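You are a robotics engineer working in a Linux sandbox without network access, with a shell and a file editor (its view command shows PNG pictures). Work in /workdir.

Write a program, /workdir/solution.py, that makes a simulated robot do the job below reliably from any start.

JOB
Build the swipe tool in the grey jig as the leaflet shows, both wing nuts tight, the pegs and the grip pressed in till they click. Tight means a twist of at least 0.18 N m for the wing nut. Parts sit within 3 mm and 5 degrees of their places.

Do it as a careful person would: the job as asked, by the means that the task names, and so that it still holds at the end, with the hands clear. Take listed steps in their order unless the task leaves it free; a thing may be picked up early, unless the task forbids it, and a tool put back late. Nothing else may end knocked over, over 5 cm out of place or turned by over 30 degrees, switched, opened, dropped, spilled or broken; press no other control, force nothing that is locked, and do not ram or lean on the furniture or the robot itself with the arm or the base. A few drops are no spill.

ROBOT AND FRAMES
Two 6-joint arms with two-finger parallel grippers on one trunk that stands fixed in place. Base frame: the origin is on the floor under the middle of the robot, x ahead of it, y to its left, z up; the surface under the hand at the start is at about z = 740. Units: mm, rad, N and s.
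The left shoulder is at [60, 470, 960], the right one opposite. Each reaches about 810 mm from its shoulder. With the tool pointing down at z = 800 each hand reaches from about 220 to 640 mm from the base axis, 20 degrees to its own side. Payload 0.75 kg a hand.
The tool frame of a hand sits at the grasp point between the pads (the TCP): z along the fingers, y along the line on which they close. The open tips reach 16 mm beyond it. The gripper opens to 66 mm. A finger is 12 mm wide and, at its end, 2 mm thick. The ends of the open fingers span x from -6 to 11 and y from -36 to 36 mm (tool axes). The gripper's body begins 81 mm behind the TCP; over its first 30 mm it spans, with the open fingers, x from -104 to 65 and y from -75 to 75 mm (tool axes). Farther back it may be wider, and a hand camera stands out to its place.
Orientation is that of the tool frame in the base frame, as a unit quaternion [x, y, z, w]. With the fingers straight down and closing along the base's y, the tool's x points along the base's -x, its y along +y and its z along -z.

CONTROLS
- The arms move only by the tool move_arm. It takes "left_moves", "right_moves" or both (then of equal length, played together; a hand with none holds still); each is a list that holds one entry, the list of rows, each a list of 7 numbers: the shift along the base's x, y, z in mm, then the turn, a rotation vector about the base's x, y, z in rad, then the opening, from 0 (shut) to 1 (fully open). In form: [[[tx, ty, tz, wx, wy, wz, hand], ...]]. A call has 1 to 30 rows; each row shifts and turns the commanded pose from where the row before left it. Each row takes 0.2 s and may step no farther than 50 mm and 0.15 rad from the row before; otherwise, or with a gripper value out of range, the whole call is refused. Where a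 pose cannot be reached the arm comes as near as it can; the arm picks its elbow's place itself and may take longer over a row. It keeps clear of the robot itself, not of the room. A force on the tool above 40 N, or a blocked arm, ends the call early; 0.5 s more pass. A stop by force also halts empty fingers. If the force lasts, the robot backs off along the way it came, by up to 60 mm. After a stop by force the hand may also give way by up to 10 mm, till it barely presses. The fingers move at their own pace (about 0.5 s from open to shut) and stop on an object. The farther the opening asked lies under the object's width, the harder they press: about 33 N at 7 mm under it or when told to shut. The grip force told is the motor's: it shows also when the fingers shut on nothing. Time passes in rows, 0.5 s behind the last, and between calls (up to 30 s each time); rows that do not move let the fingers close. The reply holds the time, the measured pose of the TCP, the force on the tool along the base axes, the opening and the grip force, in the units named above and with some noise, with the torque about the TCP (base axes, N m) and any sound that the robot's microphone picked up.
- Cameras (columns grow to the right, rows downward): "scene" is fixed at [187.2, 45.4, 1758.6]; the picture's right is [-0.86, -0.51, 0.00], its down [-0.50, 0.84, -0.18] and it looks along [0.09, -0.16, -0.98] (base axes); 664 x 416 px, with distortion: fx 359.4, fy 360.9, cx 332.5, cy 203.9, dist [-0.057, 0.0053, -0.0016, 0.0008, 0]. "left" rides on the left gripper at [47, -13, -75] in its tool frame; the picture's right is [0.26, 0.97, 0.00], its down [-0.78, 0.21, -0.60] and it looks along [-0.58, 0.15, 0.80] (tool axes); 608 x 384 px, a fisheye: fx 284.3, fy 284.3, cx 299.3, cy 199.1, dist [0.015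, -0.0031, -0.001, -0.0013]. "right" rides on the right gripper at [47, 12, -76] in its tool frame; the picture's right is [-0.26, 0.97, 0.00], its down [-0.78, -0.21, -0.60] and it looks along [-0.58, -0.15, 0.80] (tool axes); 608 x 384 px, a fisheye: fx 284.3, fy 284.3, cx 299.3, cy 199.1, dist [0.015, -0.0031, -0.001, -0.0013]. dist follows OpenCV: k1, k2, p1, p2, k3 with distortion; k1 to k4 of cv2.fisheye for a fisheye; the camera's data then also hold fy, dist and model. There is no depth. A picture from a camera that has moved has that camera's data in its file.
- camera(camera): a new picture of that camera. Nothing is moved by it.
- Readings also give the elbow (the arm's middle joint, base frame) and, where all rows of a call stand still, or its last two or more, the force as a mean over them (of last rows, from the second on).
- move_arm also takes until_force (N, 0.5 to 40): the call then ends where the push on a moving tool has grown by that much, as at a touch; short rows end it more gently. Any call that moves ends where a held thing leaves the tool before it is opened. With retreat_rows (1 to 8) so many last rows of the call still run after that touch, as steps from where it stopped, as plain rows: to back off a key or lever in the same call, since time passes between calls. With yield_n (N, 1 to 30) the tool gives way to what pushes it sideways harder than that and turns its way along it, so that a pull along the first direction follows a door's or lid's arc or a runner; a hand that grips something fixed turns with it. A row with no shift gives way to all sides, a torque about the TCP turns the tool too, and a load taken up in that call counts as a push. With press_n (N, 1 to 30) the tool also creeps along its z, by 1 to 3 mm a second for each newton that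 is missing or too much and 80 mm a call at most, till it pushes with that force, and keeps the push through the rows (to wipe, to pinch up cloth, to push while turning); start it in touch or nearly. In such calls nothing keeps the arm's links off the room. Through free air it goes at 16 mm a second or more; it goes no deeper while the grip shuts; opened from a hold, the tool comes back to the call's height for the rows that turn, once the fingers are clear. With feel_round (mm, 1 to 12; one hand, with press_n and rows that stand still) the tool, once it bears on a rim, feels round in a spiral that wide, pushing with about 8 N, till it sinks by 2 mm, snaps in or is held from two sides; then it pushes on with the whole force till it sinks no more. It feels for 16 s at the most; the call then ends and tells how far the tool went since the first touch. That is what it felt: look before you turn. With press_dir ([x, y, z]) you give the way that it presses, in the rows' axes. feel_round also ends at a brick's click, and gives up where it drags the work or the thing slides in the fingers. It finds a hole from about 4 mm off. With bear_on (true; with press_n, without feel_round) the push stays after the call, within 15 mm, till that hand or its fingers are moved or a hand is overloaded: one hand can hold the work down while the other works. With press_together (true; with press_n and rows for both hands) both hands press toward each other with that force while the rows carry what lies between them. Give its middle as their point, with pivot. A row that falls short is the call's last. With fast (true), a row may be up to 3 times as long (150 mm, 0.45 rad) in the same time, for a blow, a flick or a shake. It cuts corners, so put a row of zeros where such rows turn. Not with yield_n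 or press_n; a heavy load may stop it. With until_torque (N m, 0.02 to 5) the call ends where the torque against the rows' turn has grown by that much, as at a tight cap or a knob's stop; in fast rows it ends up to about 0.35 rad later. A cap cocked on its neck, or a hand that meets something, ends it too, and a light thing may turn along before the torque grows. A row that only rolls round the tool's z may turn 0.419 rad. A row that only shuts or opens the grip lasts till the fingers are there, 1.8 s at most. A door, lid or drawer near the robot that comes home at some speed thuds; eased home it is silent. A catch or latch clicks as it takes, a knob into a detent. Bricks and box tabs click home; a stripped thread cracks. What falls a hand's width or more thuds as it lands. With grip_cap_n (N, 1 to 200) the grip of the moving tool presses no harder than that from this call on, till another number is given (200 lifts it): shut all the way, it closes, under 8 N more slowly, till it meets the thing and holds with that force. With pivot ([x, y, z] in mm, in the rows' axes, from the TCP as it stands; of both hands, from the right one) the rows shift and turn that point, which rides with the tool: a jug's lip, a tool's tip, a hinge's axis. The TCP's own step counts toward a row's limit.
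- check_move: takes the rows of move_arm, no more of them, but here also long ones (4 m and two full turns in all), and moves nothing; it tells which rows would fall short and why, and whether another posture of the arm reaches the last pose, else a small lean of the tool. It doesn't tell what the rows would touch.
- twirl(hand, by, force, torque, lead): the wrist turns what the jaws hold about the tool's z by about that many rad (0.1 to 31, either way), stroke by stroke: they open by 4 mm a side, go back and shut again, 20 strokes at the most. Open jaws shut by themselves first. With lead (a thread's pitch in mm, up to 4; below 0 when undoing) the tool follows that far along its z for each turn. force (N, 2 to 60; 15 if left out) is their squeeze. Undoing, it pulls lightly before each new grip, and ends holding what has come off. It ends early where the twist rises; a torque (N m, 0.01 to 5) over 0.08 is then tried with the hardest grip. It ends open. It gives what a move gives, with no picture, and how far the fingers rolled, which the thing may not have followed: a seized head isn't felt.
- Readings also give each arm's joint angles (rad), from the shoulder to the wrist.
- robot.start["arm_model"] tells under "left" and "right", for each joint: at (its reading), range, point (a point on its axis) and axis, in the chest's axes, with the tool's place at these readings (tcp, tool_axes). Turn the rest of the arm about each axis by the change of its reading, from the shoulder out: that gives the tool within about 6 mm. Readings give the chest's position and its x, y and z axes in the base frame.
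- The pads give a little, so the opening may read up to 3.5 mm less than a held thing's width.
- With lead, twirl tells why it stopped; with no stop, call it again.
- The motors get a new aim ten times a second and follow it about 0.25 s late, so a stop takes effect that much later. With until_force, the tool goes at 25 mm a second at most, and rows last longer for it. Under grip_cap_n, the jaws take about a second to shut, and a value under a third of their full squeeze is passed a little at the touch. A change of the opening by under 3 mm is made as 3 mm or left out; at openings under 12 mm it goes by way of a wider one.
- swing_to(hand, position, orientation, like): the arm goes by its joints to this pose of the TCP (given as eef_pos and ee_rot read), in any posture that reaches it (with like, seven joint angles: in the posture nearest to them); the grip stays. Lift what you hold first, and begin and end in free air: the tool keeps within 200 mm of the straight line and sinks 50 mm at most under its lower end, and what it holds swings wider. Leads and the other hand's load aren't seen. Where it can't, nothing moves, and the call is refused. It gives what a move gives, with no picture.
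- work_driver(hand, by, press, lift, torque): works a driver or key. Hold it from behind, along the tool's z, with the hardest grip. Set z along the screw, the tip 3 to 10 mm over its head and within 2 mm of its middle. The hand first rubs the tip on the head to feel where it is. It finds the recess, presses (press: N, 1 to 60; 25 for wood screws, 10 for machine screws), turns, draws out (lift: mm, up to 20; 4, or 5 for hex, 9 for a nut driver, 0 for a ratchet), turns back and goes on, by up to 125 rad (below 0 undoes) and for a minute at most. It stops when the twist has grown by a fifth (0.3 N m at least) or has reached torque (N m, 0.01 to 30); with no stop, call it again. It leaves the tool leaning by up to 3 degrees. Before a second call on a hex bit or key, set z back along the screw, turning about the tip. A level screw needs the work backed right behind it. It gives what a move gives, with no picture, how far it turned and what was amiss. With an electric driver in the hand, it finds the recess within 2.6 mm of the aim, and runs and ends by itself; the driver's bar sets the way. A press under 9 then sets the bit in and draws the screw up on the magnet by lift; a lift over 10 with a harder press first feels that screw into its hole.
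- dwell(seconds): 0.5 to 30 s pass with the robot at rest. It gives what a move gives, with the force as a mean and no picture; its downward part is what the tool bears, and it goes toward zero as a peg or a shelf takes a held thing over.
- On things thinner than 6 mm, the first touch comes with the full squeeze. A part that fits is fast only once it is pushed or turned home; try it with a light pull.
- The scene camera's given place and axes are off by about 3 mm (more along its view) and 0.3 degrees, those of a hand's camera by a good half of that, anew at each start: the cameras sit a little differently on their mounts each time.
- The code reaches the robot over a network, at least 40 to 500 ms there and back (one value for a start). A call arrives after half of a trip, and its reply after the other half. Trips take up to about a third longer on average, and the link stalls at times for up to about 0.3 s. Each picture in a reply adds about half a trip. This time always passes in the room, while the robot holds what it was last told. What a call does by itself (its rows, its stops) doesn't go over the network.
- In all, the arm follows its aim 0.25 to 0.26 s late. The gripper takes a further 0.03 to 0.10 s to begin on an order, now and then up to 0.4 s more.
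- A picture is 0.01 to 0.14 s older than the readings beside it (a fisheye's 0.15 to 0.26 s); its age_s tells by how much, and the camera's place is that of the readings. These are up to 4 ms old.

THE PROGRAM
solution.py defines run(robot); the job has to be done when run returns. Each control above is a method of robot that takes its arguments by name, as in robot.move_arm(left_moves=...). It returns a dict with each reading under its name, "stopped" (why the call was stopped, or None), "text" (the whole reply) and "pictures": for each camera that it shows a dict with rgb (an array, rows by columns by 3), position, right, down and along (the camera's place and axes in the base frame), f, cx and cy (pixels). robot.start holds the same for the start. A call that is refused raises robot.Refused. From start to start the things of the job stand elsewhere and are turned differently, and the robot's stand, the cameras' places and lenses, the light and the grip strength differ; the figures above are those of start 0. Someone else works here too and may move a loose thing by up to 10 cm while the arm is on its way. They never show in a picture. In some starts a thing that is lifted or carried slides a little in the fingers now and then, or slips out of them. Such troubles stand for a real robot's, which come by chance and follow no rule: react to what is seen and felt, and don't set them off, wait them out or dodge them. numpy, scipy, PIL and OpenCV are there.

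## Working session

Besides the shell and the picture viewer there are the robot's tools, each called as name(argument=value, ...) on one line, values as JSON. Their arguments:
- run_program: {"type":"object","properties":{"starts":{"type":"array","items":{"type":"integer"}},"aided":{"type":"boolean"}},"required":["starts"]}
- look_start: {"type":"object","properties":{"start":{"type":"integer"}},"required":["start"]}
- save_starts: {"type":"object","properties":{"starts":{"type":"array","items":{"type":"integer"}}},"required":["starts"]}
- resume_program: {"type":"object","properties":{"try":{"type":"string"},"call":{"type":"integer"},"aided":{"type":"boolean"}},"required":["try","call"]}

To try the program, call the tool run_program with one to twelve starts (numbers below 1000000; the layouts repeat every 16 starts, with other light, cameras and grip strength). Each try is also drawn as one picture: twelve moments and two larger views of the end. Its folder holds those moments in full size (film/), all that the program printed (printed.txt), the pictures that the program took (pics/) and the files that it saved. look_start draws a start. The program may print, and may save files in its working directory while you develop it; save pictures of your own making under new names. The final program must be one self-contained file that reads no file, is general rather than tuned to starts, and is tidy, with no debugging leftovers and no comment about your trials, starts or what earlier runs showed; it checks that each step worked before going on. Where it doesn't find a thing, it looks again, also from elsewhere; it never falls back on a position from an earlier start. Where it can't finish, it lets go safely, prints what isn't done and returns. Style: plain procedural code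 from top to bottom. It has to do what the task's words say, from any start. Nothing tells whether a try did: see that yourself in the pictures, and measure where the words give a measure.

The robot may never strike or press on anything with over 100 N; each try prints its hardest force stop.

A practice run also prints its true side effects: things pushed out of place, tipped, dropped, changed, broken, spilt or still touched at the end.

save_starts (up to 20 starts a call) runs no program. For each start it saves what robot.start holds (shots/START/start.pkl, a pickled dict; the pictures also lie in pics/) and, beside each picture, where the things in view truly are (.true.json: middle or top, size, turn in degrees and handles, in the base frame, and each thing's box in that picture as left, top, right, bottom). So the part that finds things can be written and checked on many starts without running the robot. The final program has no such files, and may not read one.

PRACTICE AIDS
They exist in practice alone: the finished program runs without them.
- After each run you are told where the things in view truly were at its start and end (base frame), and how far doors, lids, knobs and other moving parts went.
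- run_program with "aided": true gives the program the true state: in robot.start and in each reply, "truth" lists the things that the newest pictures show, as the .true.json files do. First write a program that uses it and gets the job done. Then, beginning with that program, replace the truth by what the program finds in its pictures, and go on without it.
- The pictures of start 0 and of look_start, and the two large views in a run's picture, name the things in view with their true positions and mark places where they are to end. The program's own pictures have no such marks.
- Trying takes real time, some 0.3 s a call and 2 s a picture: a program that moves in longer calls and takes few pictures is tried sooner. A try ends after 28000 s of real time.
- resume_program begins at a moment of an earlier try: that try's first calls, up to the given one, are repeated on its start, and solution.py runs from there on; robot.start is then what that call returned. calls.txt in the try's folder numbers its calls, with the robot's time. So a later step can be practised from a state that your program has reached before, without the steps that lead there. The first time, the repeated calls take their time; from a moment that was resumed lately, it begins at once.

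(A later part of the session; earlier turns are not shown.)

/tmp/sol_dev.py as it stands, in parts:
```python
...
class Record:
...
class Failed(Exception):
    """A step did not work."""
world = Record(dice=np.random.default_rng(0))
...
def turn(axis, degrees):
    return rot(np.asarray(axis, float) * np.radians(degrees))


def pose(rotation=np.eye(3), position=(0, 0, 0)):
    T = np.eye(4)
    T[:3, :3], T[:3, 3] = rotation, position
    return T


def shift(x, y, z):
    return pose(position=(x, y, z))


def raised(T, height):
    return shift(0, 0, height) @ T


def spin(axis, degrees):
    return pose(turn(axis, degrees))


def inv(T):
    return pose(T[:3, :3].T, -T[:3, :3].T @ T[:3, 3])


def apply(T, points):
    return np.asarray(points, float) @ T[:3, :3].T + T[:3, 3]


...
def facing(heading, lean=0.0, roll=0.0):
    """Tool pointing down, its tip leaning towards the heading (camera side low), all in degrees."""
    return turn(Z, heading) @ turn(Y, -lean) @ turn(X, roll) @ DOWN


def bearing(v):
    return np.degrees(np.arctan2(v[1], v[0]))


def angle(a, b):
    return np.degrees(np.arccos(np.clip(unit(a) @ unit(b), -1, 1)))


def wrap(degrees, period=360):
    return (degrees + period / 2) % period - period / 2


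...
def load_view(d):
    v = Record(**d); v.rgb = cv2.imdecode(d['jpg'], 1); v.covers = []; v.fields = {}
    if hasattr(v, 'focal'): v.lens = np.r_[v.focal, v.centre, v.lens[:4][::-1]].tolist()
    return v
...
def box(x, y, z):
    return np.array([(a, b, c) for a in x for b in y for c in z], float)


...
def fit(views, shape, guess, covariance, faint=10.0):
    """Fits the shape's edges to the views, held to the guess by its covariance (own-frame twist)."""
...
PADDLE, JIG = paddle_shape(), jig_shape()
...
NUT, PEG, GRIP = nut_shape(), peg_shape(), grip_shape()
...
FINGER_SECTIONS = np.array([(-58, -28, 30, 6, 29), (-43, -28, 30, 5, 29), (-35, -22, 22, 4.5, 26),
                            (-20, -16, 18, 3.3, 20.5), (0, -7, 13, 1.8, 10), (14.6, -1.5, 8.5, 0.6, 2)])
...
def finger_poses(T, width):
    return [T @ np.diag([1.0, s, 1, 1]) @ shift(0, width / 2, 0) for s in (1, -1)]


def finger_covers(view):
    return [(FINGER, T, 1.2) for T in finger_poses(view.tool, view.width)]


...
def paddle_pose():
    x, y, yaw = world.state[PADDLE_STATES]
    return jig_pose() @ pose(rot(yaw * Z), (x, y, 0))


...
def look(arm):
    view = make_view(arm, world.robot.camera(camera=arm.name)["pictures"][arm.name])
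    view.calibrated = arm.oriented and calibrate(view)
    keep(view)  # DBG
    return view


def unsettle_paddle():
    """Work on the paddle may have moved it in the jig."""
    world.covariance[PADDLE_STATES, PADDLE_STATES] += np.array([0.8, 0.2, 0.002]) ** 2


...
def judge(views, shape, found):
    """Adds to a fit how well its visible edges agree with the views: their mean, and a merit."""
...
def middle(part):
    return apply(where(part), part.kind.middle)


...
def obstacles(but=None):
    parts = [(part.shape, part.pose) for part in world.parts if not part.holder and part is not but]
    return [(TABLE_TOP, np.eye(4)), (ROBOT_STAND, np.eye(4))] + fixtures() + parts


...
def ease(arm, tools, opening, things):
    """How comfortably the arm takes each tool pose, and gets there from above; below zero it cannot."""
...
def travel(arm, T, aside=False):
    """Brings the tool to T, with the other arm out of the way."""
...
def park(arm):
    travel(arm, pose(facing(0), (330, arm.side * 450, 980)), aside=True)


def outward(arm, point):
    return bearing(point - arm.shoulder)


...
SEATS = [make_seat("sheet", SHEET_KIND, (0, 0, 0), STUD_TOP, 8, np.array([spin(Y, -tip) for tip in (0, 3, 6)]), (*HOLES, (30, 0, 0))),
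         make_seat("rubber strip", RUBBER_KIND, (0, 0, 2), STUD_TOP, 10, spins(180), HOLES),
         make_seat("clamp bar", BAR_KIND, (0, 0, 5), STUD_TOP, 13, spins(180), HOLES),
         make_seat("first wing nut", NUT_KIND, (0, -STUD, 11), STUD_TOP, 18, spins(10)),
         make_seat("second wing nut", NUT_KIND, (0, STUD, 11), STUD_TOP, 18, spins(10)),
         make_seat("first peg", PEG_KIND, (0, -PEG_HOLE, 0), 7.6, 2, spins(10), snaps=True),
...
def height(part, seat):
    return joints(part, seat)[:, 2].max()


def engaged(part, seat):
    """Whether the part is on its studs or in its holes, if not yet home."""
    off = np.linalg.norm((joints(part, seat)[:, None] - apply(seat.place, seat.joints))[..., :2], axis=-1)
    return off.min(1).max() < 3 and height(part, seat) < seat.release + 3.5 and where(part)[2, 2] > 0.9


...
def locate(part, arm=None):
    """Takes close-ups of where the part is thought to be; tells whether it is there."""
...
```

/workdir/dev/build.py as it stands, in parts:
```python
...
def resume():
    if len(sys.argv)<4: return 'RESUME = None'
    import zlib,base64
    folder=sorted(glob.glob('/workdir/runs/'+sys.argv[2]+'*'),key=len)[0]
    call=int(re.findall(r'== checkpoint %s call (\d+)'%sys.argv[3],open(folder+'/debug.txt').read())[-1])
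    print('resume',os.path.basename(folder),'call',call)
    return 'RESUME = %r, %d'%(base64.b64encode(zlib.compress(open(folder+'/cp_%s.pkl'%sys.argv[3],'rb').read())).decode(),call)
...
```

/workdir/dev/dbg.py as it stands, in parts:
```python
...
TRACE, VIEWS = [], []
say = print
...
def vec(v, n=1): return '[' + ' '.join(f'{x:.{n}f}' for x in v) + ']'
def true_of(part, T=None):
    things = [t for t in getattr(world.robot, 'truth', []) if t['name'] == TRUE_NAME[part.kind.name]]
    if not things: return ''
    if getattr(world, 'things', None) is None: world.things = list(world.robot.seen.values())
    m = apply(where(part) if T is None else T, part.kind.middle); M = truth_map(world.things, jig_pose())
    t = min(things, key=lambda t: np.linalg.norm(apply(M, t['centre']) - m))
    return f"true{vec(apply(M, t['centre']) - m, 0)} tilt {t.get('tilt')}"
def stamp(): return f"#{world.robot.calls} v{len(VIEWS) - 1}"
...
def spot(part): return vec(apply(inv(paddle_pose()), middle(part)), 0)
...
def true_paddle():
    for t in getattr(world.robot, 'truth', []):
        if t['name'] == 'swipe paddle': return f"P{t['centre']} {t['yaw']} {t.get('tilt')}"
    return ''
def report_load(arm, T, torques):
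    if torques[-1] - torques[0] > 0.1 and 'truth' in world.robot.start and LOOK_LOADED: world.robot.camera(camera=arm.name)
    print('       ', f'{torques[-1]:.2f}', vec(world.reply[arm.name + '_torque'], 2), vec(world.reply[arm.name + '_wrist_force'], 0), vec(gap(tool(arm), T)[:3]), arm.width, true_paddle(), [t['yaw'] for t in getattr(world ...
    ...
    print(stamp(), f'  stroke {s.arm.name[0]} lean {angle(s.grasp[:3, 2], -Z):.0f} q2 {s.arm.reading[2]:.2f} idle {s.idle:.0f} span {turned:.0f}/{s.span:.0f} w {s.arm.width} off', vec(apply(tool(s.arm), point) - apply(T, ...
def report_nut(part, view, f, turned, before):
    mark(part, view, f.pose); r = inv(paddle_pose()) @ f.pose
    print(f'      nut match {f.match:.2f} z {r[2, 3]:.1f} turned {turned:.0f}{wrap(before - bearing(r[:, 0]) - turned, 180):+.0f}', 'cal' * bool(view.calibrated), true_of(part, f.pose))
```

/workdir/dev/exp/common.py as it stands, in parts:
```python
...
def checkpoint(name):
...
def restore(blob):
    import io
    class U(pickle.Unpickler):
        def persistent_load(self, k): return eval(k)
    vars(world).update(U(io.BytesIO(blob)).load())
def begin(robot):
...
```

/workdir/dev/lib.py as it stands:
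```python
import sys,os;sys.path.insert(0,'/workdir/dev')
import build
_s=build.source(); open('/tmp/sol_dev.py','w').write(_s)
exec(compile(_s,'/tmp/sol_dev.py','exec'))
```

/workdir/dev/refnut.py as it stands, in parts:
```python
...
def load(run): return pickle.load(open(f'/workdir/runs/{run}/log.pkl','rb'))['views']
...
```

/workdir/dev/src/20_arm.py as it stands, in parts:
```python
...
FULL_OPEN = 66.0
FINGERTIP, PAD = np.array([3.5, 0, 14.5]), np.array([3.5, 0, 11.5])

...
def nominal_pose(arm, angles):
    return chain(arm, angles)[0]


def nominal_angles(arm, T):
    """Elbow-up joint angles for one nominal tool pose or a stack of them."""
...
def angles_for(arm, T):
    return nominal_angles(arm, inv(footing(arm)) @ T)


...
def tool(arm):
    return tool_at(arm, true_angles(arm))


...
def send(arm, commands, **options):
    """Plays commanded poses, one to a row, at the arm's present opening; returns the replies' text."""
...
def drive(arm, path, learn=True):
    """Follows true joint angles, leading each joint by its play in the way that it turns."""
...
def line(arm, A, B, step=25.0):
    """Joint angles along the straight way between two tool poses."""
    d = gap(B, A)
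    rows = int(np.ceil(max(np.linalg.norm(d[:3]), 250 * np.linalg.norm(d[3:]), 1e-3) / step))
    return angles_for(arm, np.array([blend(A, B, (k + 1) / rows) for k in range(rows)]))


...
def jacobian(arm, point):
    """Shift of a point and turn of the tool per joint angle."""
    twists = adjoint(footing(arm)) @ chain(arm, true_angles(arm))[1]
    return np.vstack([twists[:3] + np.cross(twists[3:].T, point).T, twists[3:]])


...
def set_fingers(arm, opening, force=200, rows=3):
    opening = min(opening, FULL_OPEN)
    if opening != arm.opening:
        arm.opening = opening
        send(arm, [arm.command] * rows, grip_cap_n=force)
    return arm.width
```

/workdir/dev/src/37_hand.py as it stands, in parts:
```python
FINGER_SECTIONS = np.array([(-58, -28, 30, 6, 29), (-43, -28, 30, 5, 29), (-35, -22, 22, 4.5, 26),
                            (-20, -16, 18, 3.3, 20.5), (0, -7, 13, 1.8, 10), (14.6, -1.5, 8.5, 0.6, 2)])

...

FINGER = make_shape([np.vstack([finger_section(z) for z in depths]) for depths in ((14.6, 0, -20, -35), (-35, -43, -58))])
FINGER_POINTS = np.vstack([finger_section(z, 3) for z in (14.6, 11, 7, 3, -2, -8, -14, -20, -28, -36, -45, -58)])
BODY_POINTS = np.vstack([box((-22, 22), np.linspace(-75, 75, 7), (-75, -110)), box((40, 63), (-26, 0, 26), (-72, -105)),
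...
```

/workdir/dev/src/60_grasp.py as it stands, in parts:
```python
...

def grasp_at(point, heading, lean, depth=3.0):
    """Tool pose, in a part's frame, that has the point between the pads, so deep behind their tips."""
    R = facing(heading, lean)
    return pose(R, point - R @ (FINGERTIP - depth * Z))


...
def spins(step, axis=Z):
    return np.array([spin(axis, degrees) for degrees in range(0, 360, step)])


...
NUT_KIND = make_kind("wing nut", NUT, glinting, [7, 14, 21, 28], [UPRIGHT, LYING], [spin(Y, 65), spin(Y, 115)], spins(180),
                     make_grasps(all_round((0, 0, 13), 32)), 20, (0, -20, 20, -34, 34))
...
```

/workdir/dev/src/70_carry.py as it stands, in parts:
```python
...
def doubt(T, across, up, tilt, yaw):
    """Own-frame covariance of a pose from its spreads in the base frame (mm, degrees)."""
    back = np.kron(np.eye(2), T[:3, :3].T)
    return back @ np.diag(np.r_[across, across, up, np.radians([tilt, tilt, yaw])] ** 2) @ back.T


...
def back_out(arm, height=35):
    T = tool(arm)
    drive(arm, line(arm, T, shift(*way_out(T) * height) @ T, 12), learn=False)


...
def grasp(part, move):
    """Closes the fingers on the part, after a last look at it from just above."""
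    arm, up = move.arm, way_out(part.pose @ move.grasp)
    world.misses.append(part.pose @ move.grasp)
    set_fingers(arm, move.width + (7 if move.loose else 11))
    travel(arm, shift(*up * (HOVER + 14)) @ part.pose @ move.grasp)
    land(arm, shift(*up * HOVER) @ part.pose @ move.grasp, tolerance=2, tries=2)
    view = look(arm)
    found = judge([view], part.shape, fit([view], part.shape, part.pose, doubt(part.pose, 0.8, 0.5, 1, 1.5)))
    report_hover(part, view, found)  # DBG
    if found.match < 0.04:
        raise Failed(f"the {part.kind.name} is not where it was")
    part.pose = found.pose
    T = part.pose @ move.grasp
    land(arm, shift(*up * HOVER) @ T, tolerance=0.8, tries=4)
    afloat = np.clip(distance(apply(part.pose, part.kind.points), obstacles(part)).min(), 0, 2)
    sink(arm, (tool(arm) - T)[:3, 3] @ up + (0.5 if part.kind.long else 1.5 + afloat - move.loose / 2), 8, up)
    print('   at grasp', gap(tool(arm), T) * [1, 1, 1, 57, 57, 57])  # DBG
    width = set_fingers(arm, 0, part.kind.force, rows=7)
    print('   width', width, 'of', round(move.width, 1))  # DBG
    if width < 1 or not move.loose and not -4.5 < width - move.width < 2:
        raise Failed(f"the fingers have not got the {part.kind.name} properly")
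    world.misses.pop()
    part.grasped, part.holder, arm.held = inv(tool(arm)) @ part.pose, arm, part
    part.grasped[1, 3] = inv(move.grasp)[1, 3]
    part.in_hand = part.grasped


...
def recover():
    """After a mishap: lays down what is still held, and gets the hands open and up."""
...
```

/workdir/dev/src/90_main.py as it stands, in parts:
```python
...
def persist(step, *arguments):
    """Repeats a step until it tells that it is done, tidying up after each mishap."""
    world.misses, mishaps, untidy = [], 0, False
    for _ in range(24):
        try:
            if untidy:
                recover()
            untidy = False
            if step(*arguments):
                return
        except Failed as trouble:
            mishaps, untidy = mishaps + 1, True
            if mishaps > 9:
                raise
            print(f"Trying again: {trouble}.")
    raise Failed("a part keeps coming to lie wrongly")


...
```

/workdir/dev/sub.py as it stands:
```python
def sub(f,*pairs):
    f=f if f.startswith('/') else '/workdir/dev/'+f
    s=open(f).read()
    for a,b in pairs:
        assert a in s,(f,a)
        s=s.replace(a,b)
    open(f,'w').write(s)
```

View /tmp/m.png

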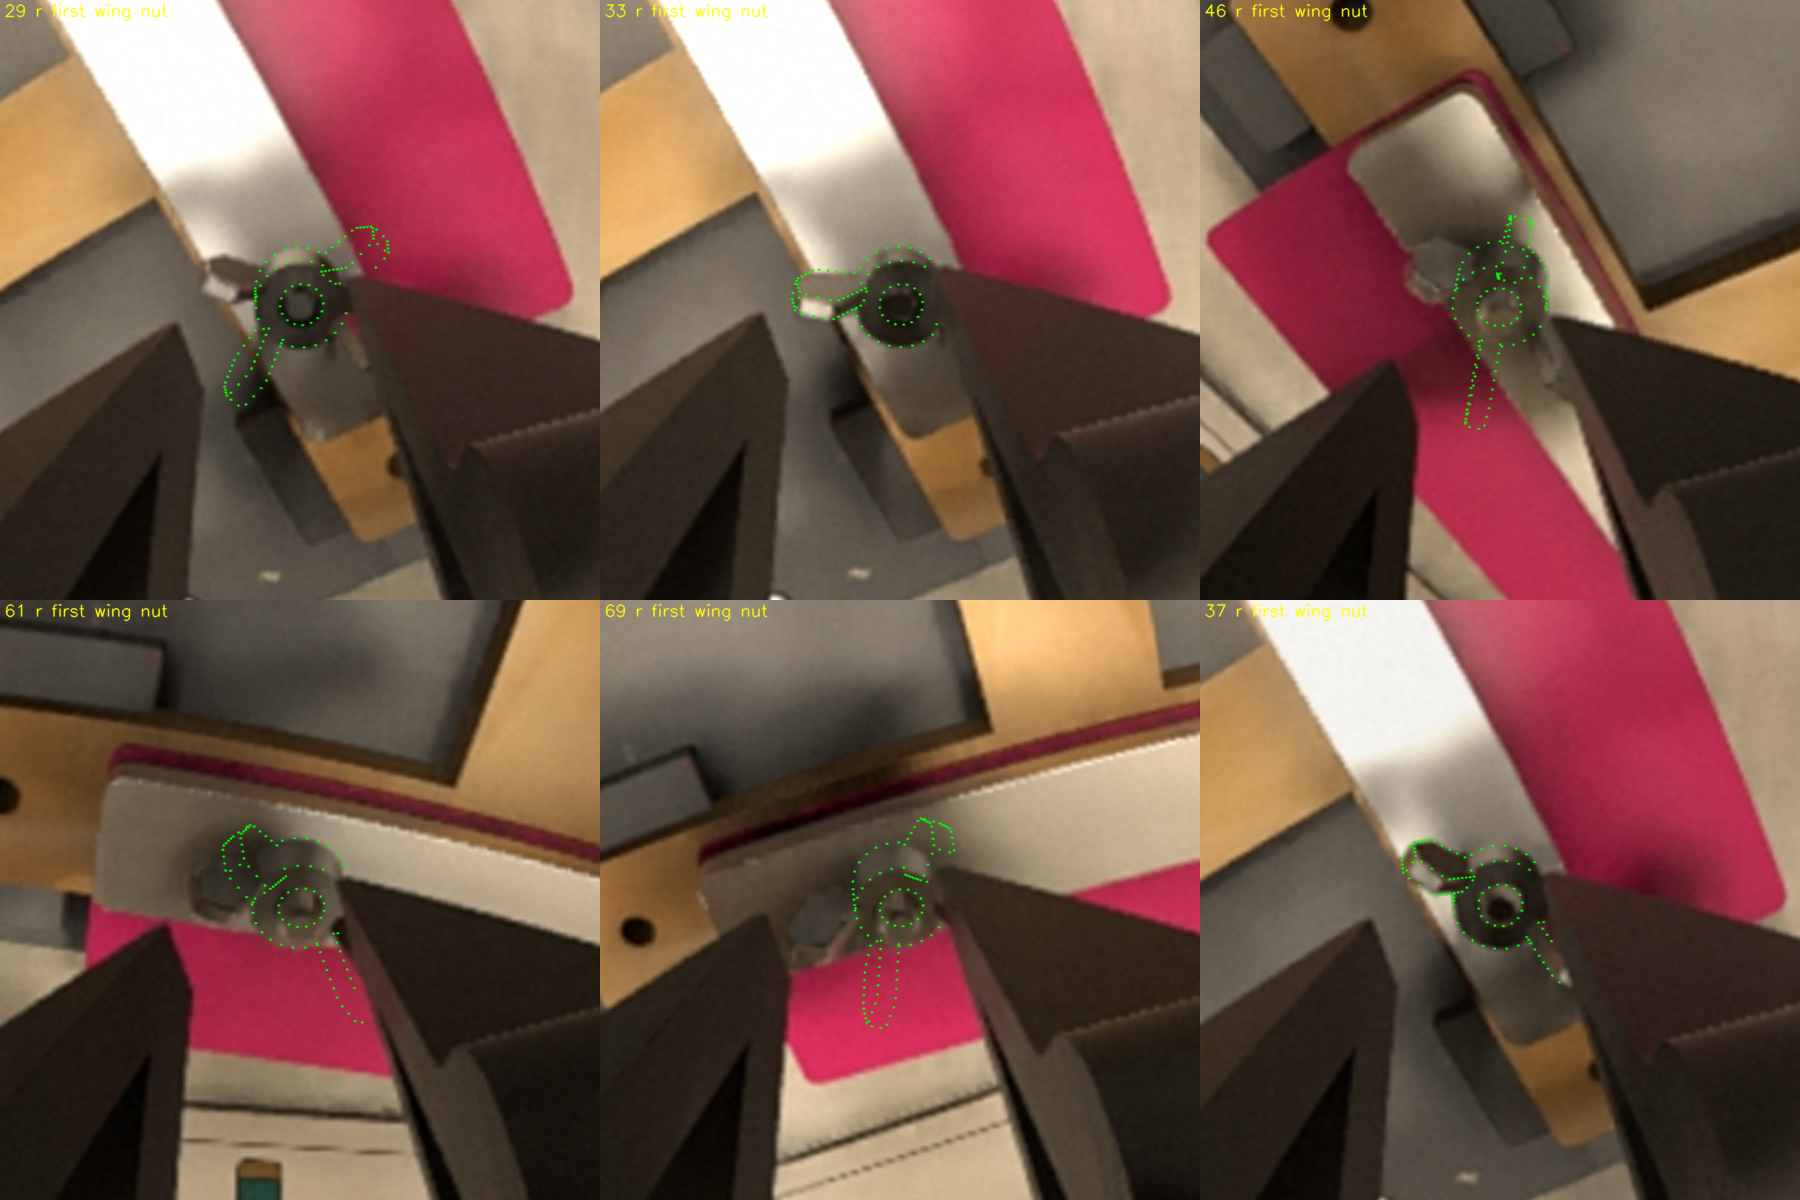

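```bash
cd /workdir/dev; cat > simfork.py <<'E'
exec(open('/workdir/dev/lib.py').read())
S=FINGER_SECTIONS.copy(); S[-1]=(15.8,-2,9,0.3,2.3)
def section(z):
    x0,x1,y0,y1=[np.interp(z,S[:,0],c) for c in S.T[1:]]
    return box(np.linspace(x0,x1,9),(y0,(y0+y1)/2,y1),(z,))
P=np.vstack([section(z) for z in np.arange(15.8,-10,-1.5)])
prof=np.array(((5.5,1.4),(13.6,5.5),(16,12.3),(15.1,18),(10.1,18),(5.5,8.1)))
H=ConvexHull(prof).equations
def evaluate(lean,opening,hc,d,cx=3.5):
    R=facing(0,lean); clear=[];grip=[];both=[]
    for roll in range(0,360,15):
        T=pose(R,hc*Z)@spin(Z,roll)@shift(-cx,0,-(15.8-d))
        e=[]
        for F in finger_poses(T,opening):
            p=apply(F,P); r=np.hypot(p[:,0],p[:,1]); z=p[:,2]
            cyl=lambda R0,top: np.hypot((r-R0).clip(0),(z-top).clip(0))+np.minimum(np.maximum(r-R0,z-top),0)
            clear.append(min(cyl(6.85,8.1).min(),cyl(3.5,13.5).min(),z.min()))
            # how far the finger could shift before it lets the wing by
            inside=-(np.c_[r,z]@H[:,:2].T+H[:,2])
            outer=H[:,0]>-0.2
            e.append(inside[:,outer].min(1)[inside.min(1)>-0.1].max(initial=-1))
        grip.append(max(e)); both.append(min(e))
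    return min(clear),min(grip),min(both)
if __name__=='__main__':
  for lean in (0,8,15,22,28,32):
    rows=[]
    for opening in (11,13,15,17,19,21):
        best=max(((min(c,g-1.5)+0.2*b,hc,d,c,g,b) for hc in np.arange(6,17,1.) for d in np.arange(-2,9,1.) for c,g,b in [evaluate(lean,opening,hc,d)] if lean or d==0))
        print(lean,opening,'hc %.0f d %.0f clear %.1f grip %.1f both %.1f'%best[1:])
E
time python3 simfork.py
```

```text
0 11 hc 11 d 0 clear 2.3 grip 7.0 both 7.0
0 13 hc 12 d 0 clear 3.3 grip 6.0 both 6.0
0 15 hc 12 d 0 clear 4.0 grip 6.0 both 6.0
0 17 hc 12 d 0 clear 4.4 grip 6.0 both 6.0
0 19 hc 12 d 0 clear 4.9 grip 5.7 both 5.7
0 21 hc 13 d 0 clear 6.3 grip 5.0 both 5.0
8 11 hc 12 d 0 clear 2.2 grip 6.8 both 5.2
8 13 hc 13 d 0 clear 3.2 grip 5.8 both 4.1
8 15 hc 11 d -2 clear 4.0 grip 5.8 both 3.9
8 17 hc 11 d -2 clear 4.2 grip 5.6 both 3.8
8 19 hc 11 d -1 clear 3.9 grip 5.4 both 4.6
8 21 hc 16 d 5 clear 3.5 grip 4.8 both 4.4
15 11 hc 12 d 0 clear 2.0 grip 7.1 both 4.2
15 13 hc 13 d -1 clear 3.3 grip 5.5 both 2.0
15 15 hc 13 d -1 clear 4.0 grip 5.5 both 2.0
15 17 hc 14 d 0 clear 4.0 grip 5.4 both 1.7
15 19 hc 12 d -1 clear 3.7 grip 5.3 both 2.5
15 21 hc 11 d 1 clear 3.3 grip 4.7 both 3.8
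22 11 hc 14 d -2 clear 2.6 grip 4.2 both -1.0
22 13 hc 13 d -2 clear 3.6 grip 5.2 both -1.0
22 15 hc 13 d -2 clear 4.0 grip 5.2 both -1.0
22 17 hc 13 d -2 clear 4.0 grip 5.2 both -1.0
22 19 hc 12 d -2 clear 3.6 grip 5.1 both 0.5
22 21 hc 9 d 0 clear 3.2 grip 4.6 both 2.8
28 11 hc 14 d -2 clear 2.6 grip 4.8 both -1.0
28 13 hc 14 d -2 clear 3.4 grip 4.8 both -1.0
28 15 hc 14 d -2 clear 4.0 grip 4.8 both -1.0
28 17 hc 14 d -2 clear 4.0 grip 4.8 both -1.0
28 19 hc 13 d -2 clear 3.4 grip 5.0 both -1.0
28 21 hc 9 d 0 clear 2.5 grip 3.9 both 2.2
32 11 hc 15 d -2 clear 2.5 grip 4.2 both -1.0
32 13 hc 14 d -2 clear 3.3 grip 5.2 both -1.0
32 15 hc 14 d -2 clear 3.4 grip 5.2 both -1.0
32 17 hc 14 d -2 clear 3.4 grip 5.2 both -1.0
32 19 hc 15 d -1 clear 3.2 grip 4.7 both -1.0
32 21 hc 14 d -1 clear 3.0 grip 4.6 both -1.0
real	0m23.924s
user	0m23.524s
sys	0m0.056s
```

```bash
cd /workdir/dev; cat > /tmp/b.py <<'E'
exec(open('/workdir/dev/simfork.py').read().split("if __name__")[0])
for opening in (15,17,19,21):
  for hc,d in ((7,0),(8,0),(9,0),(10,0),(11,0),(8,-1),(9,-1),(10,1)):
    print(opening,hc,d,' | '.join('%.1f %.1f %.1f'%evaluate(lean,opening,hc,d) for lean in (0,8,15,22,28,32)))
E
python3 /tmp/b.py
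```

```text
15 7 0 0.9 6.5 6.5 | 0.9 6.6 6.2 | 0.7 6.7 5.4 | 0.4 6.8 4.7 | 0.0 6.8 4.1 | -0.2 6.8 3.4
15 8 0 0.9 7.0 7.0 | 0.9 6.8 6.5 | 0.7 6.8 5.8 | 0.4 6.9 5.1 | 0.0 6.3 4.5 | -0.2 5.9 4.2
15 9 0 1.3 7.0 7.0 | 0.9 6.7 6.7 | 0.7 6.9 6.1 | 0.4 6.1 5.6 | 0.0 5.3 5.1 | -0.2 4.9 4.6
15 10 0 2.1 6.6 6.6 | 1.2 6.8 6.8 | 0.7 6.5 6.0 | 0.4 6.0 5.1 | 0.0 5.5 4.3 | -0.2 5.3 3.9
15 11 0 3.1 7.0 7.0 | 2.0 6.6 5.9 | 1.1 6.9 5.0 | 0.4 6.4 4.1 | 0.0 6.2 3.3 | -0.2 5.7 2.3
15 8 -1 1.3 7.0 7.0 | 1.0 6.8 6.5 | 0.9 7.0 5.9 | 0.8 6.2 5.2 | 0.5 5.5 4.7 | 0.3 5.0 4.2
15 9 -1 2.1 6.6 6.6 | 1.3 6.8 6.7 | 0.9 6.2 6.0 | 0.8 5.7 5.2 | 0.5 5.0 4.5 | 0.3 4.8 4.0
15 10 1 1.3 7.0 7.0 | 0.7 6.8 6.7 | 0.4 6.9 6.4 | 0.0 6.0 5.9 | -0.4 5.4 5.2 | -0.8 5.1 4.7
17 7 0 1.9 6.1 6.1 | 1.9 6.1 5.3 | 1.7 6.2 4.5 | 1.3 6.1 3.7 | 0.9 6.2 3.2 | 0.6 6.1 2.6
17 8 0 1.9 6.1 6.1 | 1.9 6.1 5.5 | 1.7 6.2 4.8 | 1.3 6.2 4.2 | 0.9 5.9 3.5 | 0.6 5.3 3.2
17 9 0 2.1 6.1 6.1 | 1.9 6.1 5.8 | 1.7 6.1 5.2 | 1.3 5.7 4.6 | 0.9 4.9 4.2 | 0.6 4.3 3.7
17 10 0 2.7 6.4 6.4 | 2.0 6.2 6.0 | 1.7 5.7 5.5 | 1.3 5.1 4.7 | 0.9 4.5 3.9 | 0.6 4.3 3.3
17 11 0 3.5 6.4 6.4 | 2.5 6.2 5.8 | 1.8 5.9 4.7 | 1.3 5.4 3.7 | 0.9 5.2 2.9 | 0.6 4.8 2.3
17 8 -1 2.1 6.1 6.1 | 2.0 6.1 5.7 | 1.9 6.1 4.9 | 1.7 5.8 4.2 | 1.4 5.0 3.7 | 1.1 4.5 3.3
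17 9 -1 2.7 6.4 6.4 | 2.1 6.3 5.9 | 1.9 5.8 5.2 | 1.7 4.8 4.7 | 1.4 4.1 4.0 | 1.1 3.8 3.5
17 10 1 2.1 6.1 6.1 | 1.7 6.1 5.8 | 1.4 6.1 5.4 | 0.9 5.6 4.9 | 0.5 4.8 4.6 | 0.1 4.2 4.1
19 7 0 2.9 5.2 5.2 | 2.9 5.2 4.4 | 2.6 5.3 3.5 | 2.1 5.4 2.7 | 0.9 5.4 2.2 | 0.1 5.3 1.7
19 8 0 2.9 5.5 5.5 | 2.9 5.4 4.7 | 2.6 5.4 3.8 | 2.2 5.3 3.2 | 1.8 5.4 2.6 | 1.1 4.8 2.2
19 9 0 3.1 5.5 5.5 | 2.9 5.5 4.9 | 2.6 5.5 4.2 | 2.2 5.3 3.6 | 1.8 4.4 3.2 | 1.5 3.8 2.8
19 10 0 3.5 5.4 5.4 | 2.9 5.4 5.0 | 2.6 5.5 4.5 | 2.2 4.3 4.1 | 1.8 3.6 3.4 | 1.5 3.4 2.8
19 11 0 4.1 5.5 5.5 | 3.2 5.6 5.3 | 2.6 4.9 4.5 | 2.2 4.5 3.3 | 1.8 4.2 2.4 | 1.5 4.0 1.8
19 8 -1 3.1 5.5 5.5 | 3.0 5.5 4.7 | 2.9 5.6 3.9 | 2.6 5.4 3.4 | 2.3 4.5 2.7 | 2.0 4.0 2.5
19 9 -1 3.5 5.4 5.4 | 3.0 5.4 4.9 | 2.9 5.5 4.3 | 2.6 4.4 3.7 | 2.3 3.5 3.3 | 2.0 3.0 2.8
19 10 1 3.1 5.5 5.5 | 2.7 5.5 5.0 | 2.4 5.4 4.4 | 1.9 5.3 3.9 | 1.3 4.3 3.7 | 0.9 3.7 3.2
21 7 0 3.9 4.5 4.5 | 3.8 4.4 3.4 | 3.4 4.4 2.5 | 1.8 4.5 1.9 | 0.5 4.5 1.2 | -0.3 4.6 0.9
21 8 0 3.9 4.6 4.6 | 3.8 4.6 3.7 | 3.6 4.6 2.8 | 2.8 4.6 2.2 | 1.5 4.6 1.8 | 0.7 4.3 1.3
21 9 0 4.1 4.5 4.5 | 3.8 4.5 3.9 | 3.6 4.6 3.2 | 3.2 4.6 2.8 | 2.5 3.9 2.2 | 1.7 3.3 2.0
21 10 0 4.4 4.7 4.7 | 3.9 4.7 4.1 | 3.6 4.7 3.5 | 3.2 4.0 3.1 | 2.7 2.9 2.8 | 2.3 2.4 2.3
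21 11 0 4.9 4.8 4.8 | 4.1 4.8 4.4 | 3.6 4.2 3.9 | 3.2 3.7 3.0 | 2.7 3.2 1.9 | 2.3 3.1 1.3
21 8 -1 4.1 4.5 4.5 | 4.0 4.5 3.7 | 3.8 4.6 2.9 | 3.5 4.7 2.4 | 2.4 4.0 1.7 | 1.5 3.4 1.5
21 9 -1 4.4 4.7 4.7 | 4.0 4.7 4.0 | 3.8 4.7 3.3 | 3.5 4.0 2.7 | 3.2 3.0 2.4 | 2.5 2.4 1.8
21 10 1 4.1 4.5 4.5 | 3.7 4.5 4.0 | 3.3 4.6 3.4 | 2.8 4.7 3.1 | 2.2 3.8 2.7 | 1.8 3.1 2.4
```

```bash
cd /workdir/dev; cp -r src /tmp/src_bak_032; cat > src/80_nut.py <<'E'
# ---------------------------------------------------------------- tightening a wing nut

FORK, FORK_LEAD, FORK_POINT, FORK_LEVEL = 19.0, 44.0, FINGERTIP + Z, 9.0
SNUG, TIGHT = 0.17, 0.38


def on_stud(seat, height, yaw=0):
    return paddle_pose() @ shift(*seat.place[:2, 3], height) @ spin(Z, yaw)


def orbits(part, seat):
    """For each arm and slant: tool poses all round the hand's own axis, with the half-open fingers like a fork
    astride the nut, and how far the wrist can roll on from each."""
    found, things = [], obstacles(part)
    for arm in world.arms:
        heading = outward(arm, middle(part)) - bearing(paddle_pose()[:, 0])
        for lean, aside in [(0, 0)] + [(lean, aside) for lean in range(4, 37, 4) for aside in (-30, 0, 30)]:
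            grasps = pose(facing(heading + aside, lean), FORK_LEVEL * Z) @ spins(5) @ shift(*-FORK_POINT)
            tools = paddle_pose() @ seat.place @ grasps
            angles, fine = angles_for(arm, tools), ease(arm, tools, FORK, things) > 1.5
            onward = fine & np.roll(fine, -1) & (abs(angles - np.roll(angles, -1, 0)).max(1) < 0.3)
            found.append(Record(arm=arm, grasps=grasps, cost=2 * lean + 150 * max(0.9 - angles[:, 2].mean(), 0) ** 2,
                                spans=5 * np.array([np.r_[np.roll(onward, -k), False].argmin() for k in range(72)])))
    return found


def plan_stroke(part, options, wanted):
    """The cheapest stroke that turns the nut about as far as wanted. The lead is the angle between the closing line
    and the wings: the fingers come down between the wings, and meet them when the lead has shrunk."""
    best = Record(worth=-np.inf)
    for option in options:
        leads = (bearing(option.grasps[:, :2, 1].T) - bearing((inv(paddle_pose()) @ part.pose)[:, 1])) % 180
        progress = np.minimum(option.spans + FORK_LEAD - leads, wanted)
        worth = 80 * progress / wanted - option.cost - 0.3 * abs(leads - 85) - 25 * (option.arm is not part.seen_by)
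        worth[(abs(leads - 90) > 25) | (progress < 40)] = -np.inf
        k = worth.argmax()
        if worth[k] > best.worth:
            idle = leads[k] - FORK_LEAD
            best = Record(worth=worth[k], arm=option.arm, grasp=option.grasps[k], idle=idle, span=idle + progress[k])
    if best.worth == -np.inf:
        raise Failed("no hand can turn the wing nut any farther")
    return best


def steer(arm, target, roll=0.0):
    """Rolls the wrist, while its other joints and the shoulder draw the fork to the target; returns the miss."""
    T, aim, joints = tool(arm), nominal_angles(arm, arm.command), [1, 3, 4]
    here = apply(T, FORK_POINT)
    wanted = 0.6 * (target - here) + here - apply(T @ spin(Z, roll), FORK_POINT)
    aim[joints] += np.linalg.solve(jacobian(arm, here)[:3, joints], wanted)
    aim[5] += np.radians(roll)
    send(arm, [nominal_pose(arm, aim)] * 3)
    report_steer(arm, target, roll)  # DBG
    return apply(tool(arm), FORK_POINT) - target


def turn_nut(part, seat, stroke, snug):
    """One stroke, cut short when the nut is tight or the fork strays; returns the torque and the nut's expected turn."""
    arm, T = stroke.arm, on_stud(seat, height(part, seat)) @ stroke.grasp
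    target, turned, torque = apply(T, FORK_POINT), 0, 0
    set_fingers(arm, FORK)
    travel(arm, raised(T, 28))
    drive(arm, line(arm, tool(arm), raised(T, 16), 5), learn=False)
    for step in range(7):
        miss = steer(arm, target)
        if miss[2] < 1.2 or step > 1 and miss[2] > 6:
            break
    while turned < stroke.span and torque < TIGHT and np.linalg.norm(miss) < 5:
        step = min(8 if snug or torque > SNUG else 20, stroke.span - turned)
        miss, turned = steer(arm, target, step), turned + step
        torque = -np.array(world.reply[arm.name + "_torque"]) @ tool(arm)[:3, 2]
    report_stroke(stroke, turned, torque, miss)  # DBG
    set_fingers(arm, FORK + 8)
    send(arm, [arm.command @ spin(Z, -8)])
    back_out(arm, 28)
    part.seen_by = arm
    return torque * (np.linalg.norm(miss) < 5), max(turned - stroke.idle, 0)


def see_nut(part, seat, turned):
    """Finds how the nut stands after a turn by about so much; returns how far it has truly turned."""
    def yaw(T):
        return bearing((inv(paddle_pose()) @ T)[:, 0])

    before, level = yaw(part.pose), height(part, seat)
    unsettle_paddle()
    set_fingers(part.seen_by, 50)
    view = look(part.seen_by)
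    guesses = [on_stud(seat, level - turned / 360, before - turned + more) for more in range(-30, 61, 10)]
    found = max((judge([view], NUT, fit([view], NUT, T, doubt(T, 0.5, 0.5, 0.3, 5))) for T in guesses), key=lambda found: found.merit)
    report_nut(part, view, found, turned, before)  # DBG
    part.pose = found.pose
    if found.match < 0.12 and not (locate(part, part.seen_by) and engaged(part, seat)):
        raise Failed("the wing nut is not to be seen on its stud")
    turned += wrap(before - yaw(part.pose) - turned, 180)
    part.pose = on_stud(seat, max(level - turned / 360, seat.place[2, 3]), yaw(part.pose))
    return turned


def tighten(part, seat):
    """Turns the nut stroke by stroke, until it has twice held against the torque."""
    options, torque = orbits(part, seat), 0
    for _ in range(30):
        was_tight, snug = torque >= TIGHT, torque >= SNUG
        torque, turned = turn_nut(part, seat, plan_stroke(part, options, 70 if snug else 270), snug)
        turned = see_nut(part, seat, turned)
        if was_tight and torque >= TIGHT and abs(turned) < 25:
            part.fast = True
            return
    raise Failed("the wing nut does not get tight")
E
python3 - <<'E'
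import re
from sub import sub
sub('src/20_arm.py',('np.array([3.5, 0, 14.5])','np.array([3.5, 0, 15.7])'))
sub('src/37_hand.py',('(14.6, -1.5, 8.5, 0.6, 2)','(15.7, -2, 9, 0.6, 2)'),('((14.6, 0, -20, -35)','((15.7, 0, -20, -35)'),('(14.6, 11, 7, 3,','(15.7, 11.5, 7, 3,'))
sub('src/60_grasp.py',('depth=3.0','depth=4.2'))
sub('src/70_carry.py',('(0.5 if part.kind.long else 1.5 + afloat - move.loose / 2)','1.5 + afloat * (not part.kind.long)'))
sub('src/90_main.py',('''            untidy = False
''','''            untidy = False
            checkpoint(f'c{world.robot.calls}')  # DBG
'''))
s=open('dbg.py').read()
a=s.index('def report_load'); b=s.index('def report_nut')
s=s[:a]+'''STEER = []
def report_steer(arm, target, roll):
    tq = -np.array(world.reply[arm.name + "_torque"]) @ tool(arm)[:3, 2]
    miss = (apply(tool(arm), FORK_POINT) - target) @ turn(Z, outward(arm, target))
    STEER.append(f'{roll:.0f}:{vec(miss)}{100 * tq:.0f}')
    if tq > 0.17 and 'truth' in world.robot.start and LOOK_LOADED:
        world.robot.camera(camera=arm.name)
        print('       ', f'{tq:.2f}', vec(world.reply[arm.name + '_wrist_force'], 0), vec(miss), arm.width, true_paddle(), [t['yaw'] for t in getattr(world.robot, 'truth', []) if t['name'] == 'wing nut'])
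LOOK_LOADED = True
def report_stroke(s, turned, torque, miss):
    worst = np.abs([[float(x) for x in t[t.index('[') + 1:t.index(']')].split()] for t in STEER if not t.startswith('0:')] or [miss]).max(0)
    print(stamp(), f'  stroke {s.arm.name[0]} lean {angle(s.grasp[:3, 2], -Z):.0f} q2 {s.arm.reading[2]:.2f} idle {s.idle:.0f} span {turned:.0f}/{s.span:.0f} down {sum(t.startswith("0:") for t in STEER)} worst', vec(worst), 'tq', ' '.join(t.split(']')[1] for t in STEER if not t.startswith('0:')))
    print('         ~', ' '.join(STEER)); STEER.clear()
'''+s[b:]
s=s.replace("'cal' * bool(view.calibrated), true_of(part, f.pose))\nclass","'cal' * bool(view.calibrated), true_of(part, f.pose), true_paddle())\nclass")
open('dbg.py','w').write(s)
E
cat > mkcp.py <<'E'
exec(open('/workdir/dev/lib.py').read())
restore(open('/workdir/runs/029_start41/cp_s2.pkl','rb').read())
L=pickle.load(open('/workdir/runs/032_start41/log.pkl','rb')); c=L['views'][28]['call']
for arm in world.arms:
    t=[t for t in L['trace'][:c] if t['arm']==arm.name][-1]
    for k in ('command','aim','way','droop','play','reading'): setattr(arm,k,t[k])
    arm.opening=round(t['rows'][-1][6]*66,3); arm.width=t['reply'][arm.name+'_width']; arm.parked=arm.name=='left'; print(arm.opening,arm.width)
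nuts=[p for p in world.parts if p.kind is NUT_KIND]
print([(p.kind.name,spot(p)) for p in world.parts])
n=min(nuts,key=lambda p:np.linalg.norm(apply(inv(paddle_pose()),middle(p))-(-20,-133,-15)))
n.pose=L['views'][28]['fits'][0][1]; n.seen_by=world.arms[1]; print(spot(n))
world.robot=Record(calls=431); world.reply={'time_s':0}
os.chdir('/tmp'); checkpoint('nut')
E
python3 mkcp.py; ls -ld /workdir/runs/032_start41; cp /tmp/cp_nut.pkl /workdir/runs/032_start41/ && echo "== checkpoint nut call 431" >> /workdir/runs/032_start41/debug.txt
cat > exp/roll.py <<'E'
@guarded
def run(robot):
    begin(robot)
    arm = world.arms[1]; seat = SEATS[3]
    try:
        for lean in (8, 24):
            T = on_stud(seat, 60) @ pose(facing(outward(arm, on_stud(seat, 0)[:3, 3]), lean), FORK_LEVEL * Z) @ spin(Z, -130) @ shift(*-FORK_POINT)
            target = apply(T, FORK_POINT)
            for mode in ('pure', 'steer'):
                travel(arm, raised(T, 28)); drive(arm, line(arm, tool(arm), raised(T, 16), 5), learn=False)
                for k in range(4): steer(arm, target)
                print(lean, mode, 'down', ' '.join(STEER)); STEER.clear(); p0 = apply(tool(arm), FINGERTIP[2] * Z); out = []
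                for k in range(10):
                    if mode == 'pure':
                        send(arm, [arm.command @ spin(Z, 20)] * 3); out.append(vec((apply(tool(arm), FINGERTIP[2] * Z) - p0) @ turn(Z, outward(arm, target))))
                    else: steer(arm, target, 20)
                print('   ', ' '.join(out + STEER)); STEER.clear()
        for k, seat in enumerate(SEATS):
            if not any(p.seat is seat for p in world.parts):
                persist(fill, seat); checkpoint(f's{k}')
        say('built', world.reply['time_s'], 'calls', world.robot.calls, 'views', len(VIEWS), 'cpu', round(time.process_time()))
    except (Failed, robot.Refused) as trouble:
        say('GIVEN UP', world.tag, trouble)
    recover()
    for arm in world.arms: park(arm)
E
python3 build.py roll 032_start41 nut
```

```text
drwxr-xr-x 4 agent agent 4096 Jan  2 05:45 /workdir/runs/032_start41Traceback (most recent call last):
  File "/workdir/dev/mkcp.py", line 2, in <module>
    restore(open('/workdir/runs/029_start41/cp_s2.pkl','rb').read())
    ^^^^^^^
NameError: name 'restore' is not defined
cp: cannot stat '/tmp/cp_nut.pkl': No such file or directory
Traceback (most recent call last):
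  File "/workdir/dev/build.py", line 19, in <module>
    s=source(None,True) if a=='final' else source(a)
                                           ~~~~~~^^^
  File "/workdir/dev/build.py", line 13, in source
    if exp: parts.append(resume());parts.append(open(d+'/exp/common.py').read());parts.append(open(d+'/exp/'+exp+'.py').read())
                         ~~~~~~^^
  File "/workdir/dev/build.py", line 6, in resume
    call=int(re.findall(r'== checkpoint %s call (\d+)'%sys.argv[3],open(folder+'/debug.txt').read())[-1])
             ~~~~~~~~~~~~~~~~~~~~~~~~~~~~~~~~~~~~~~~~~~~~~~~~~~~~~~~~~~~~~~~~~~~~~~~~~~~~~~~~~~~~~~~^^^^
IndexError: list index out of range
```

```bash
cd /workdir/dev; sed -i "1a exec(open('/workdir/dev/exp/common.py').read())" mkcp.py; python3 mkcp.py; cp /tmp/cp_nut.pkl cp_032_431.pkl
python3 - <<'E'
from sub import sub
sub('build.py',("    folder=sorted(","    if sys.argv[2].endswith('.pkl'): return 'RESUME = %r, %s'%(base64.b64encode(zlib.compress(open(sys.argv[2],'rb').read())).decode(),sys.argv[3])\n    folder=sorted("))
E
python3 build.py roll cp_032_431.pkl 431
cat > /tmp/c.py <<'E'
exec(open('/workdir/dev/lib.py').read()); exec(open('/workdir/dev/exp/common.py').read())
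restore(open('/workdir/dev/cp_032_431.pkl','rb').read())
part=min((p for p in world.parts if p.kind is NUT_KIND),key=lambda p:abs(height(p,SEATS[3])-17)); seat=SEATS[3]
o=orbits(part,seat)
for yaw in range(0,180,30):
    part.pose=on_stud(seat,17,yaw)
    for w in (270,70):
        s=plan_stroke(part,o,w); print(yaw,w,s.arm.name,round(angle(s.grasp[:3,2],-Z)),round(s.idle),round(s.span))
# see_nut offline
L=pickle.load(open('/workdir/runs/032_start41/log.pkl','rb'))
for k in (29,33,37,46,61,69):
    v=load_view(L['views'][k]); v.covers=finger_covers(v)+[(PADDLE,v.paddle,1)]; T0=L['views'][k]['fits'][0][1]; h=(inv(v.paddle)@T0)[2,3]; t=time.time()
    fs=[judge([v],NUT,fit([v],NUT,T,doubt(T,.5,.5,.3,5))) for T in [v.paddle@shift(0,-36,h)@spin(Z,y) for y in range(0,180,10)]]
    print(k,round(time.time()-t,2),' '.join(f'{bearing((inv(v.paddle)@f.pose)[:,0])%180:.0f}:{f.match:.2f}' for f in fs))
E
python3 /tmp/c.py
```

```text
41.6 41.5
66.0 65.6
[('sheet', '[16 -0 1]'), ('rubber strip', '[0 -0 4]'), ('clamp bar', '[0 0 8]'), ('grip', '[152 -233 -10]'), ('wing nut', '[-20 -133 -15]'), ('wing nut', '[-99 -343 -14]'), ('peg', '[-137 -276 -14]'), ('peg', '[-193 -193 -14]')]
[-0 -36 26]
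== checkpoint nut call 431 t=0 cpu=1
2053 lines
0 270 right 8 39 205
0 70 right 8 39 109
30 270 right 8 39 235
30 70 right 8 39 109
60 270 right 8 39 265
60 70 right 8 39 109
90 270 right 8 39 295
90 70 right 8 39 109
120 270 right 8 39 309
120 70 right 8 39 109
150 270 right 24 22 292
150 70 right 8 39 109
29 0.22 1:0.06 10:0.07 20:0.06 34:0.23 35:0.22 52:0.09 56:0.07 70:0.07 77:0.06 91:0.05 99:0.05 110:0.05 118:0.03 133:0.01 140:0.02 151:0.03 159:0.02 167:-0.00
33 0.21 1:0.03 11:0.04 24:0.11 31:0.10 37:0.13 49:0.25 56:0.08 71:0.09 80:0.07 87:0.08 102:0.05 109:0.07 121:0.04 130:0.01 144:0.04 149:0.01 154:0.03 169:-0.00
37 0.2 1:0.06 12:0.08 26:0.21 26:0.21 42:0.10 47:0.08 58:0.04 68:0.05 78:0.07 90:0.03 98:0.06 110:0.05 119:0.03 131:0.04 141:0.04 152:0.01 161:-0.01 169:-0.01
46 0.18 1:0.07 9:0.07 20:0.21 27:0.09 42:0.09 49:0.08 60:0.05 68:0.05 81:0.00 94:0.02 101:0.03 109:0.02 120:0.01 127:0.03 138:0.06 147:0.07 159:0.07 170:0.07
61 0.16 176:0.09 9:0.07 19:0.05 31:0.06 41:0.10 51:0.05 61:0.03 71:0.03 79:0.03 88:0.04 98:0.04 107:0.07 119:0.03 131:0.07 142:0.08 149:0.14 165:0.17 165:0.17
69 0.15 1:0.07 7:0.04 21:0.01 27:0.05 36:0.02 51:0.05 57:0.02 70:0.03 81:0.06 91:0.04 103:0.05 111:0.00 119:0.05 130:0.04 141:0.07 150:0.07 163:0.13 168:0.14
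```

```bash
cd /workdir/dev; python3 - <<'E'
from sub import sub
sub('src/80_nut.py',('range(-30, 61, 10)','range(-36, 73, 4)'),('found.match < 0.12','found.match < 0.14'))
E
python3 build.py roll cp_032_431.pkl 431
```

```text
2053 lines
```

resume_program(try="032_start41", call=431, aided=true)

```text
start 41: the program ran to its end; ended at 2867 s after 1022 calls; force stops 0; side effects: none; picture: runs/033_start41/film.png
truly, at the start (base frame, mm): swipe sheet middle [388.0, 251.0, 761.0], turned 3.0 degrees; rubber strip middle [391.0, 191.0, 761.0], turned 3.0 degrees; clamp bar middle [393.0, 138.0, 763.0], turned 3.0 degrees; wing nut middle [475.0, -157.0, 746.0], turned -177.0 degrees; wing nut middle [396.0, -367.0, 747.0], turned 82.0 degrees; guide peg middle [358.0, -301.0, 747.0], turned -68.0 degrees; guide peg middle [302.0, -217.0, 747.0], turned -67.0 degrees; teal grip middle [647.0, -258.0, 751.0], turned 5.0 degrees; strip rest middle [390.0, 201.0, 750.0], turned -87.0 degrees; swipe paddle middle [428.0, -25.0, 768.0], turned -90.0 degrees; parts block middle [437.0, -228.0, 750.0], turned -94.0 degrees; leaflet middle [655.0, 94.0, 873.0], turned -85.0 degrees
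truly, at the end (base frame, mm): swipe sheet middle [510.0, -24.0, 762.0], turned -90.0 degrees; rubber strip middle [494.0, -25.0, 764.0], turned 91.0 degrees; clamp bar middle [494.0, -25.0, 769.0], turned 91.0 degrees; wing nut middle [495.0, -61.0, 781.0], turned -114.0 degrees; wing nut middle [495.0, 11.0, 781.0], turned 12.0 degrees; guide peg middle [358.0, -301.0, 747.0], turned -68.0 degrees; guide peg middle [441.0, -88.0, 759.0], turned -93.0 degrees; teal grip middle [649.0, -256.0, 750.0], turned 17.0 degrees; swipe paddle middle [427.0, -25.0, 768.0], turned -90.0 degrees; parts block middle [437.0, -229.0, 750.0], turned -94.0 degrees; leaflet middle [655.0, 94.0, 873.0], turned -85.0 degrees; strip rest middle [390.0, 201.0, 750.0], turned -87.0 degrees
Traceback (most recent call last):
  File "solution.py", line 2020, in run
    try: f(robot)
         ~^^^^^^^
  File "solution.py", line 2047, in run
    persist(fill, seat); checkpoint(f's{k}')
    ~~~~~~~^^^^^^^^^^^^
  File "solution.py", line 1945, in persist
    if step(*arguments):
       ~~~~^^^^^^^^^^^^
  File "solution.py", line 1914, in fill
    report_state(part, seat)  # DBG
    ~~~~~~~~~~~~^^^^^^^^^^^^
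  File "solution.py", line 185, in report_state
    print(stamp(), '==', seat.name, spot(part), 'engaged' if engaged(part, seat) else 'loose', f'h {height(part, seat):.1f}' if engaged(part, seat) else '', 'fast' * part.fast)
                                                                                                                                                             ~~~~~~~^~~~~~~~~~~
TypeError: can't multiply sequence by non-int of type 'numpy.bool'
```

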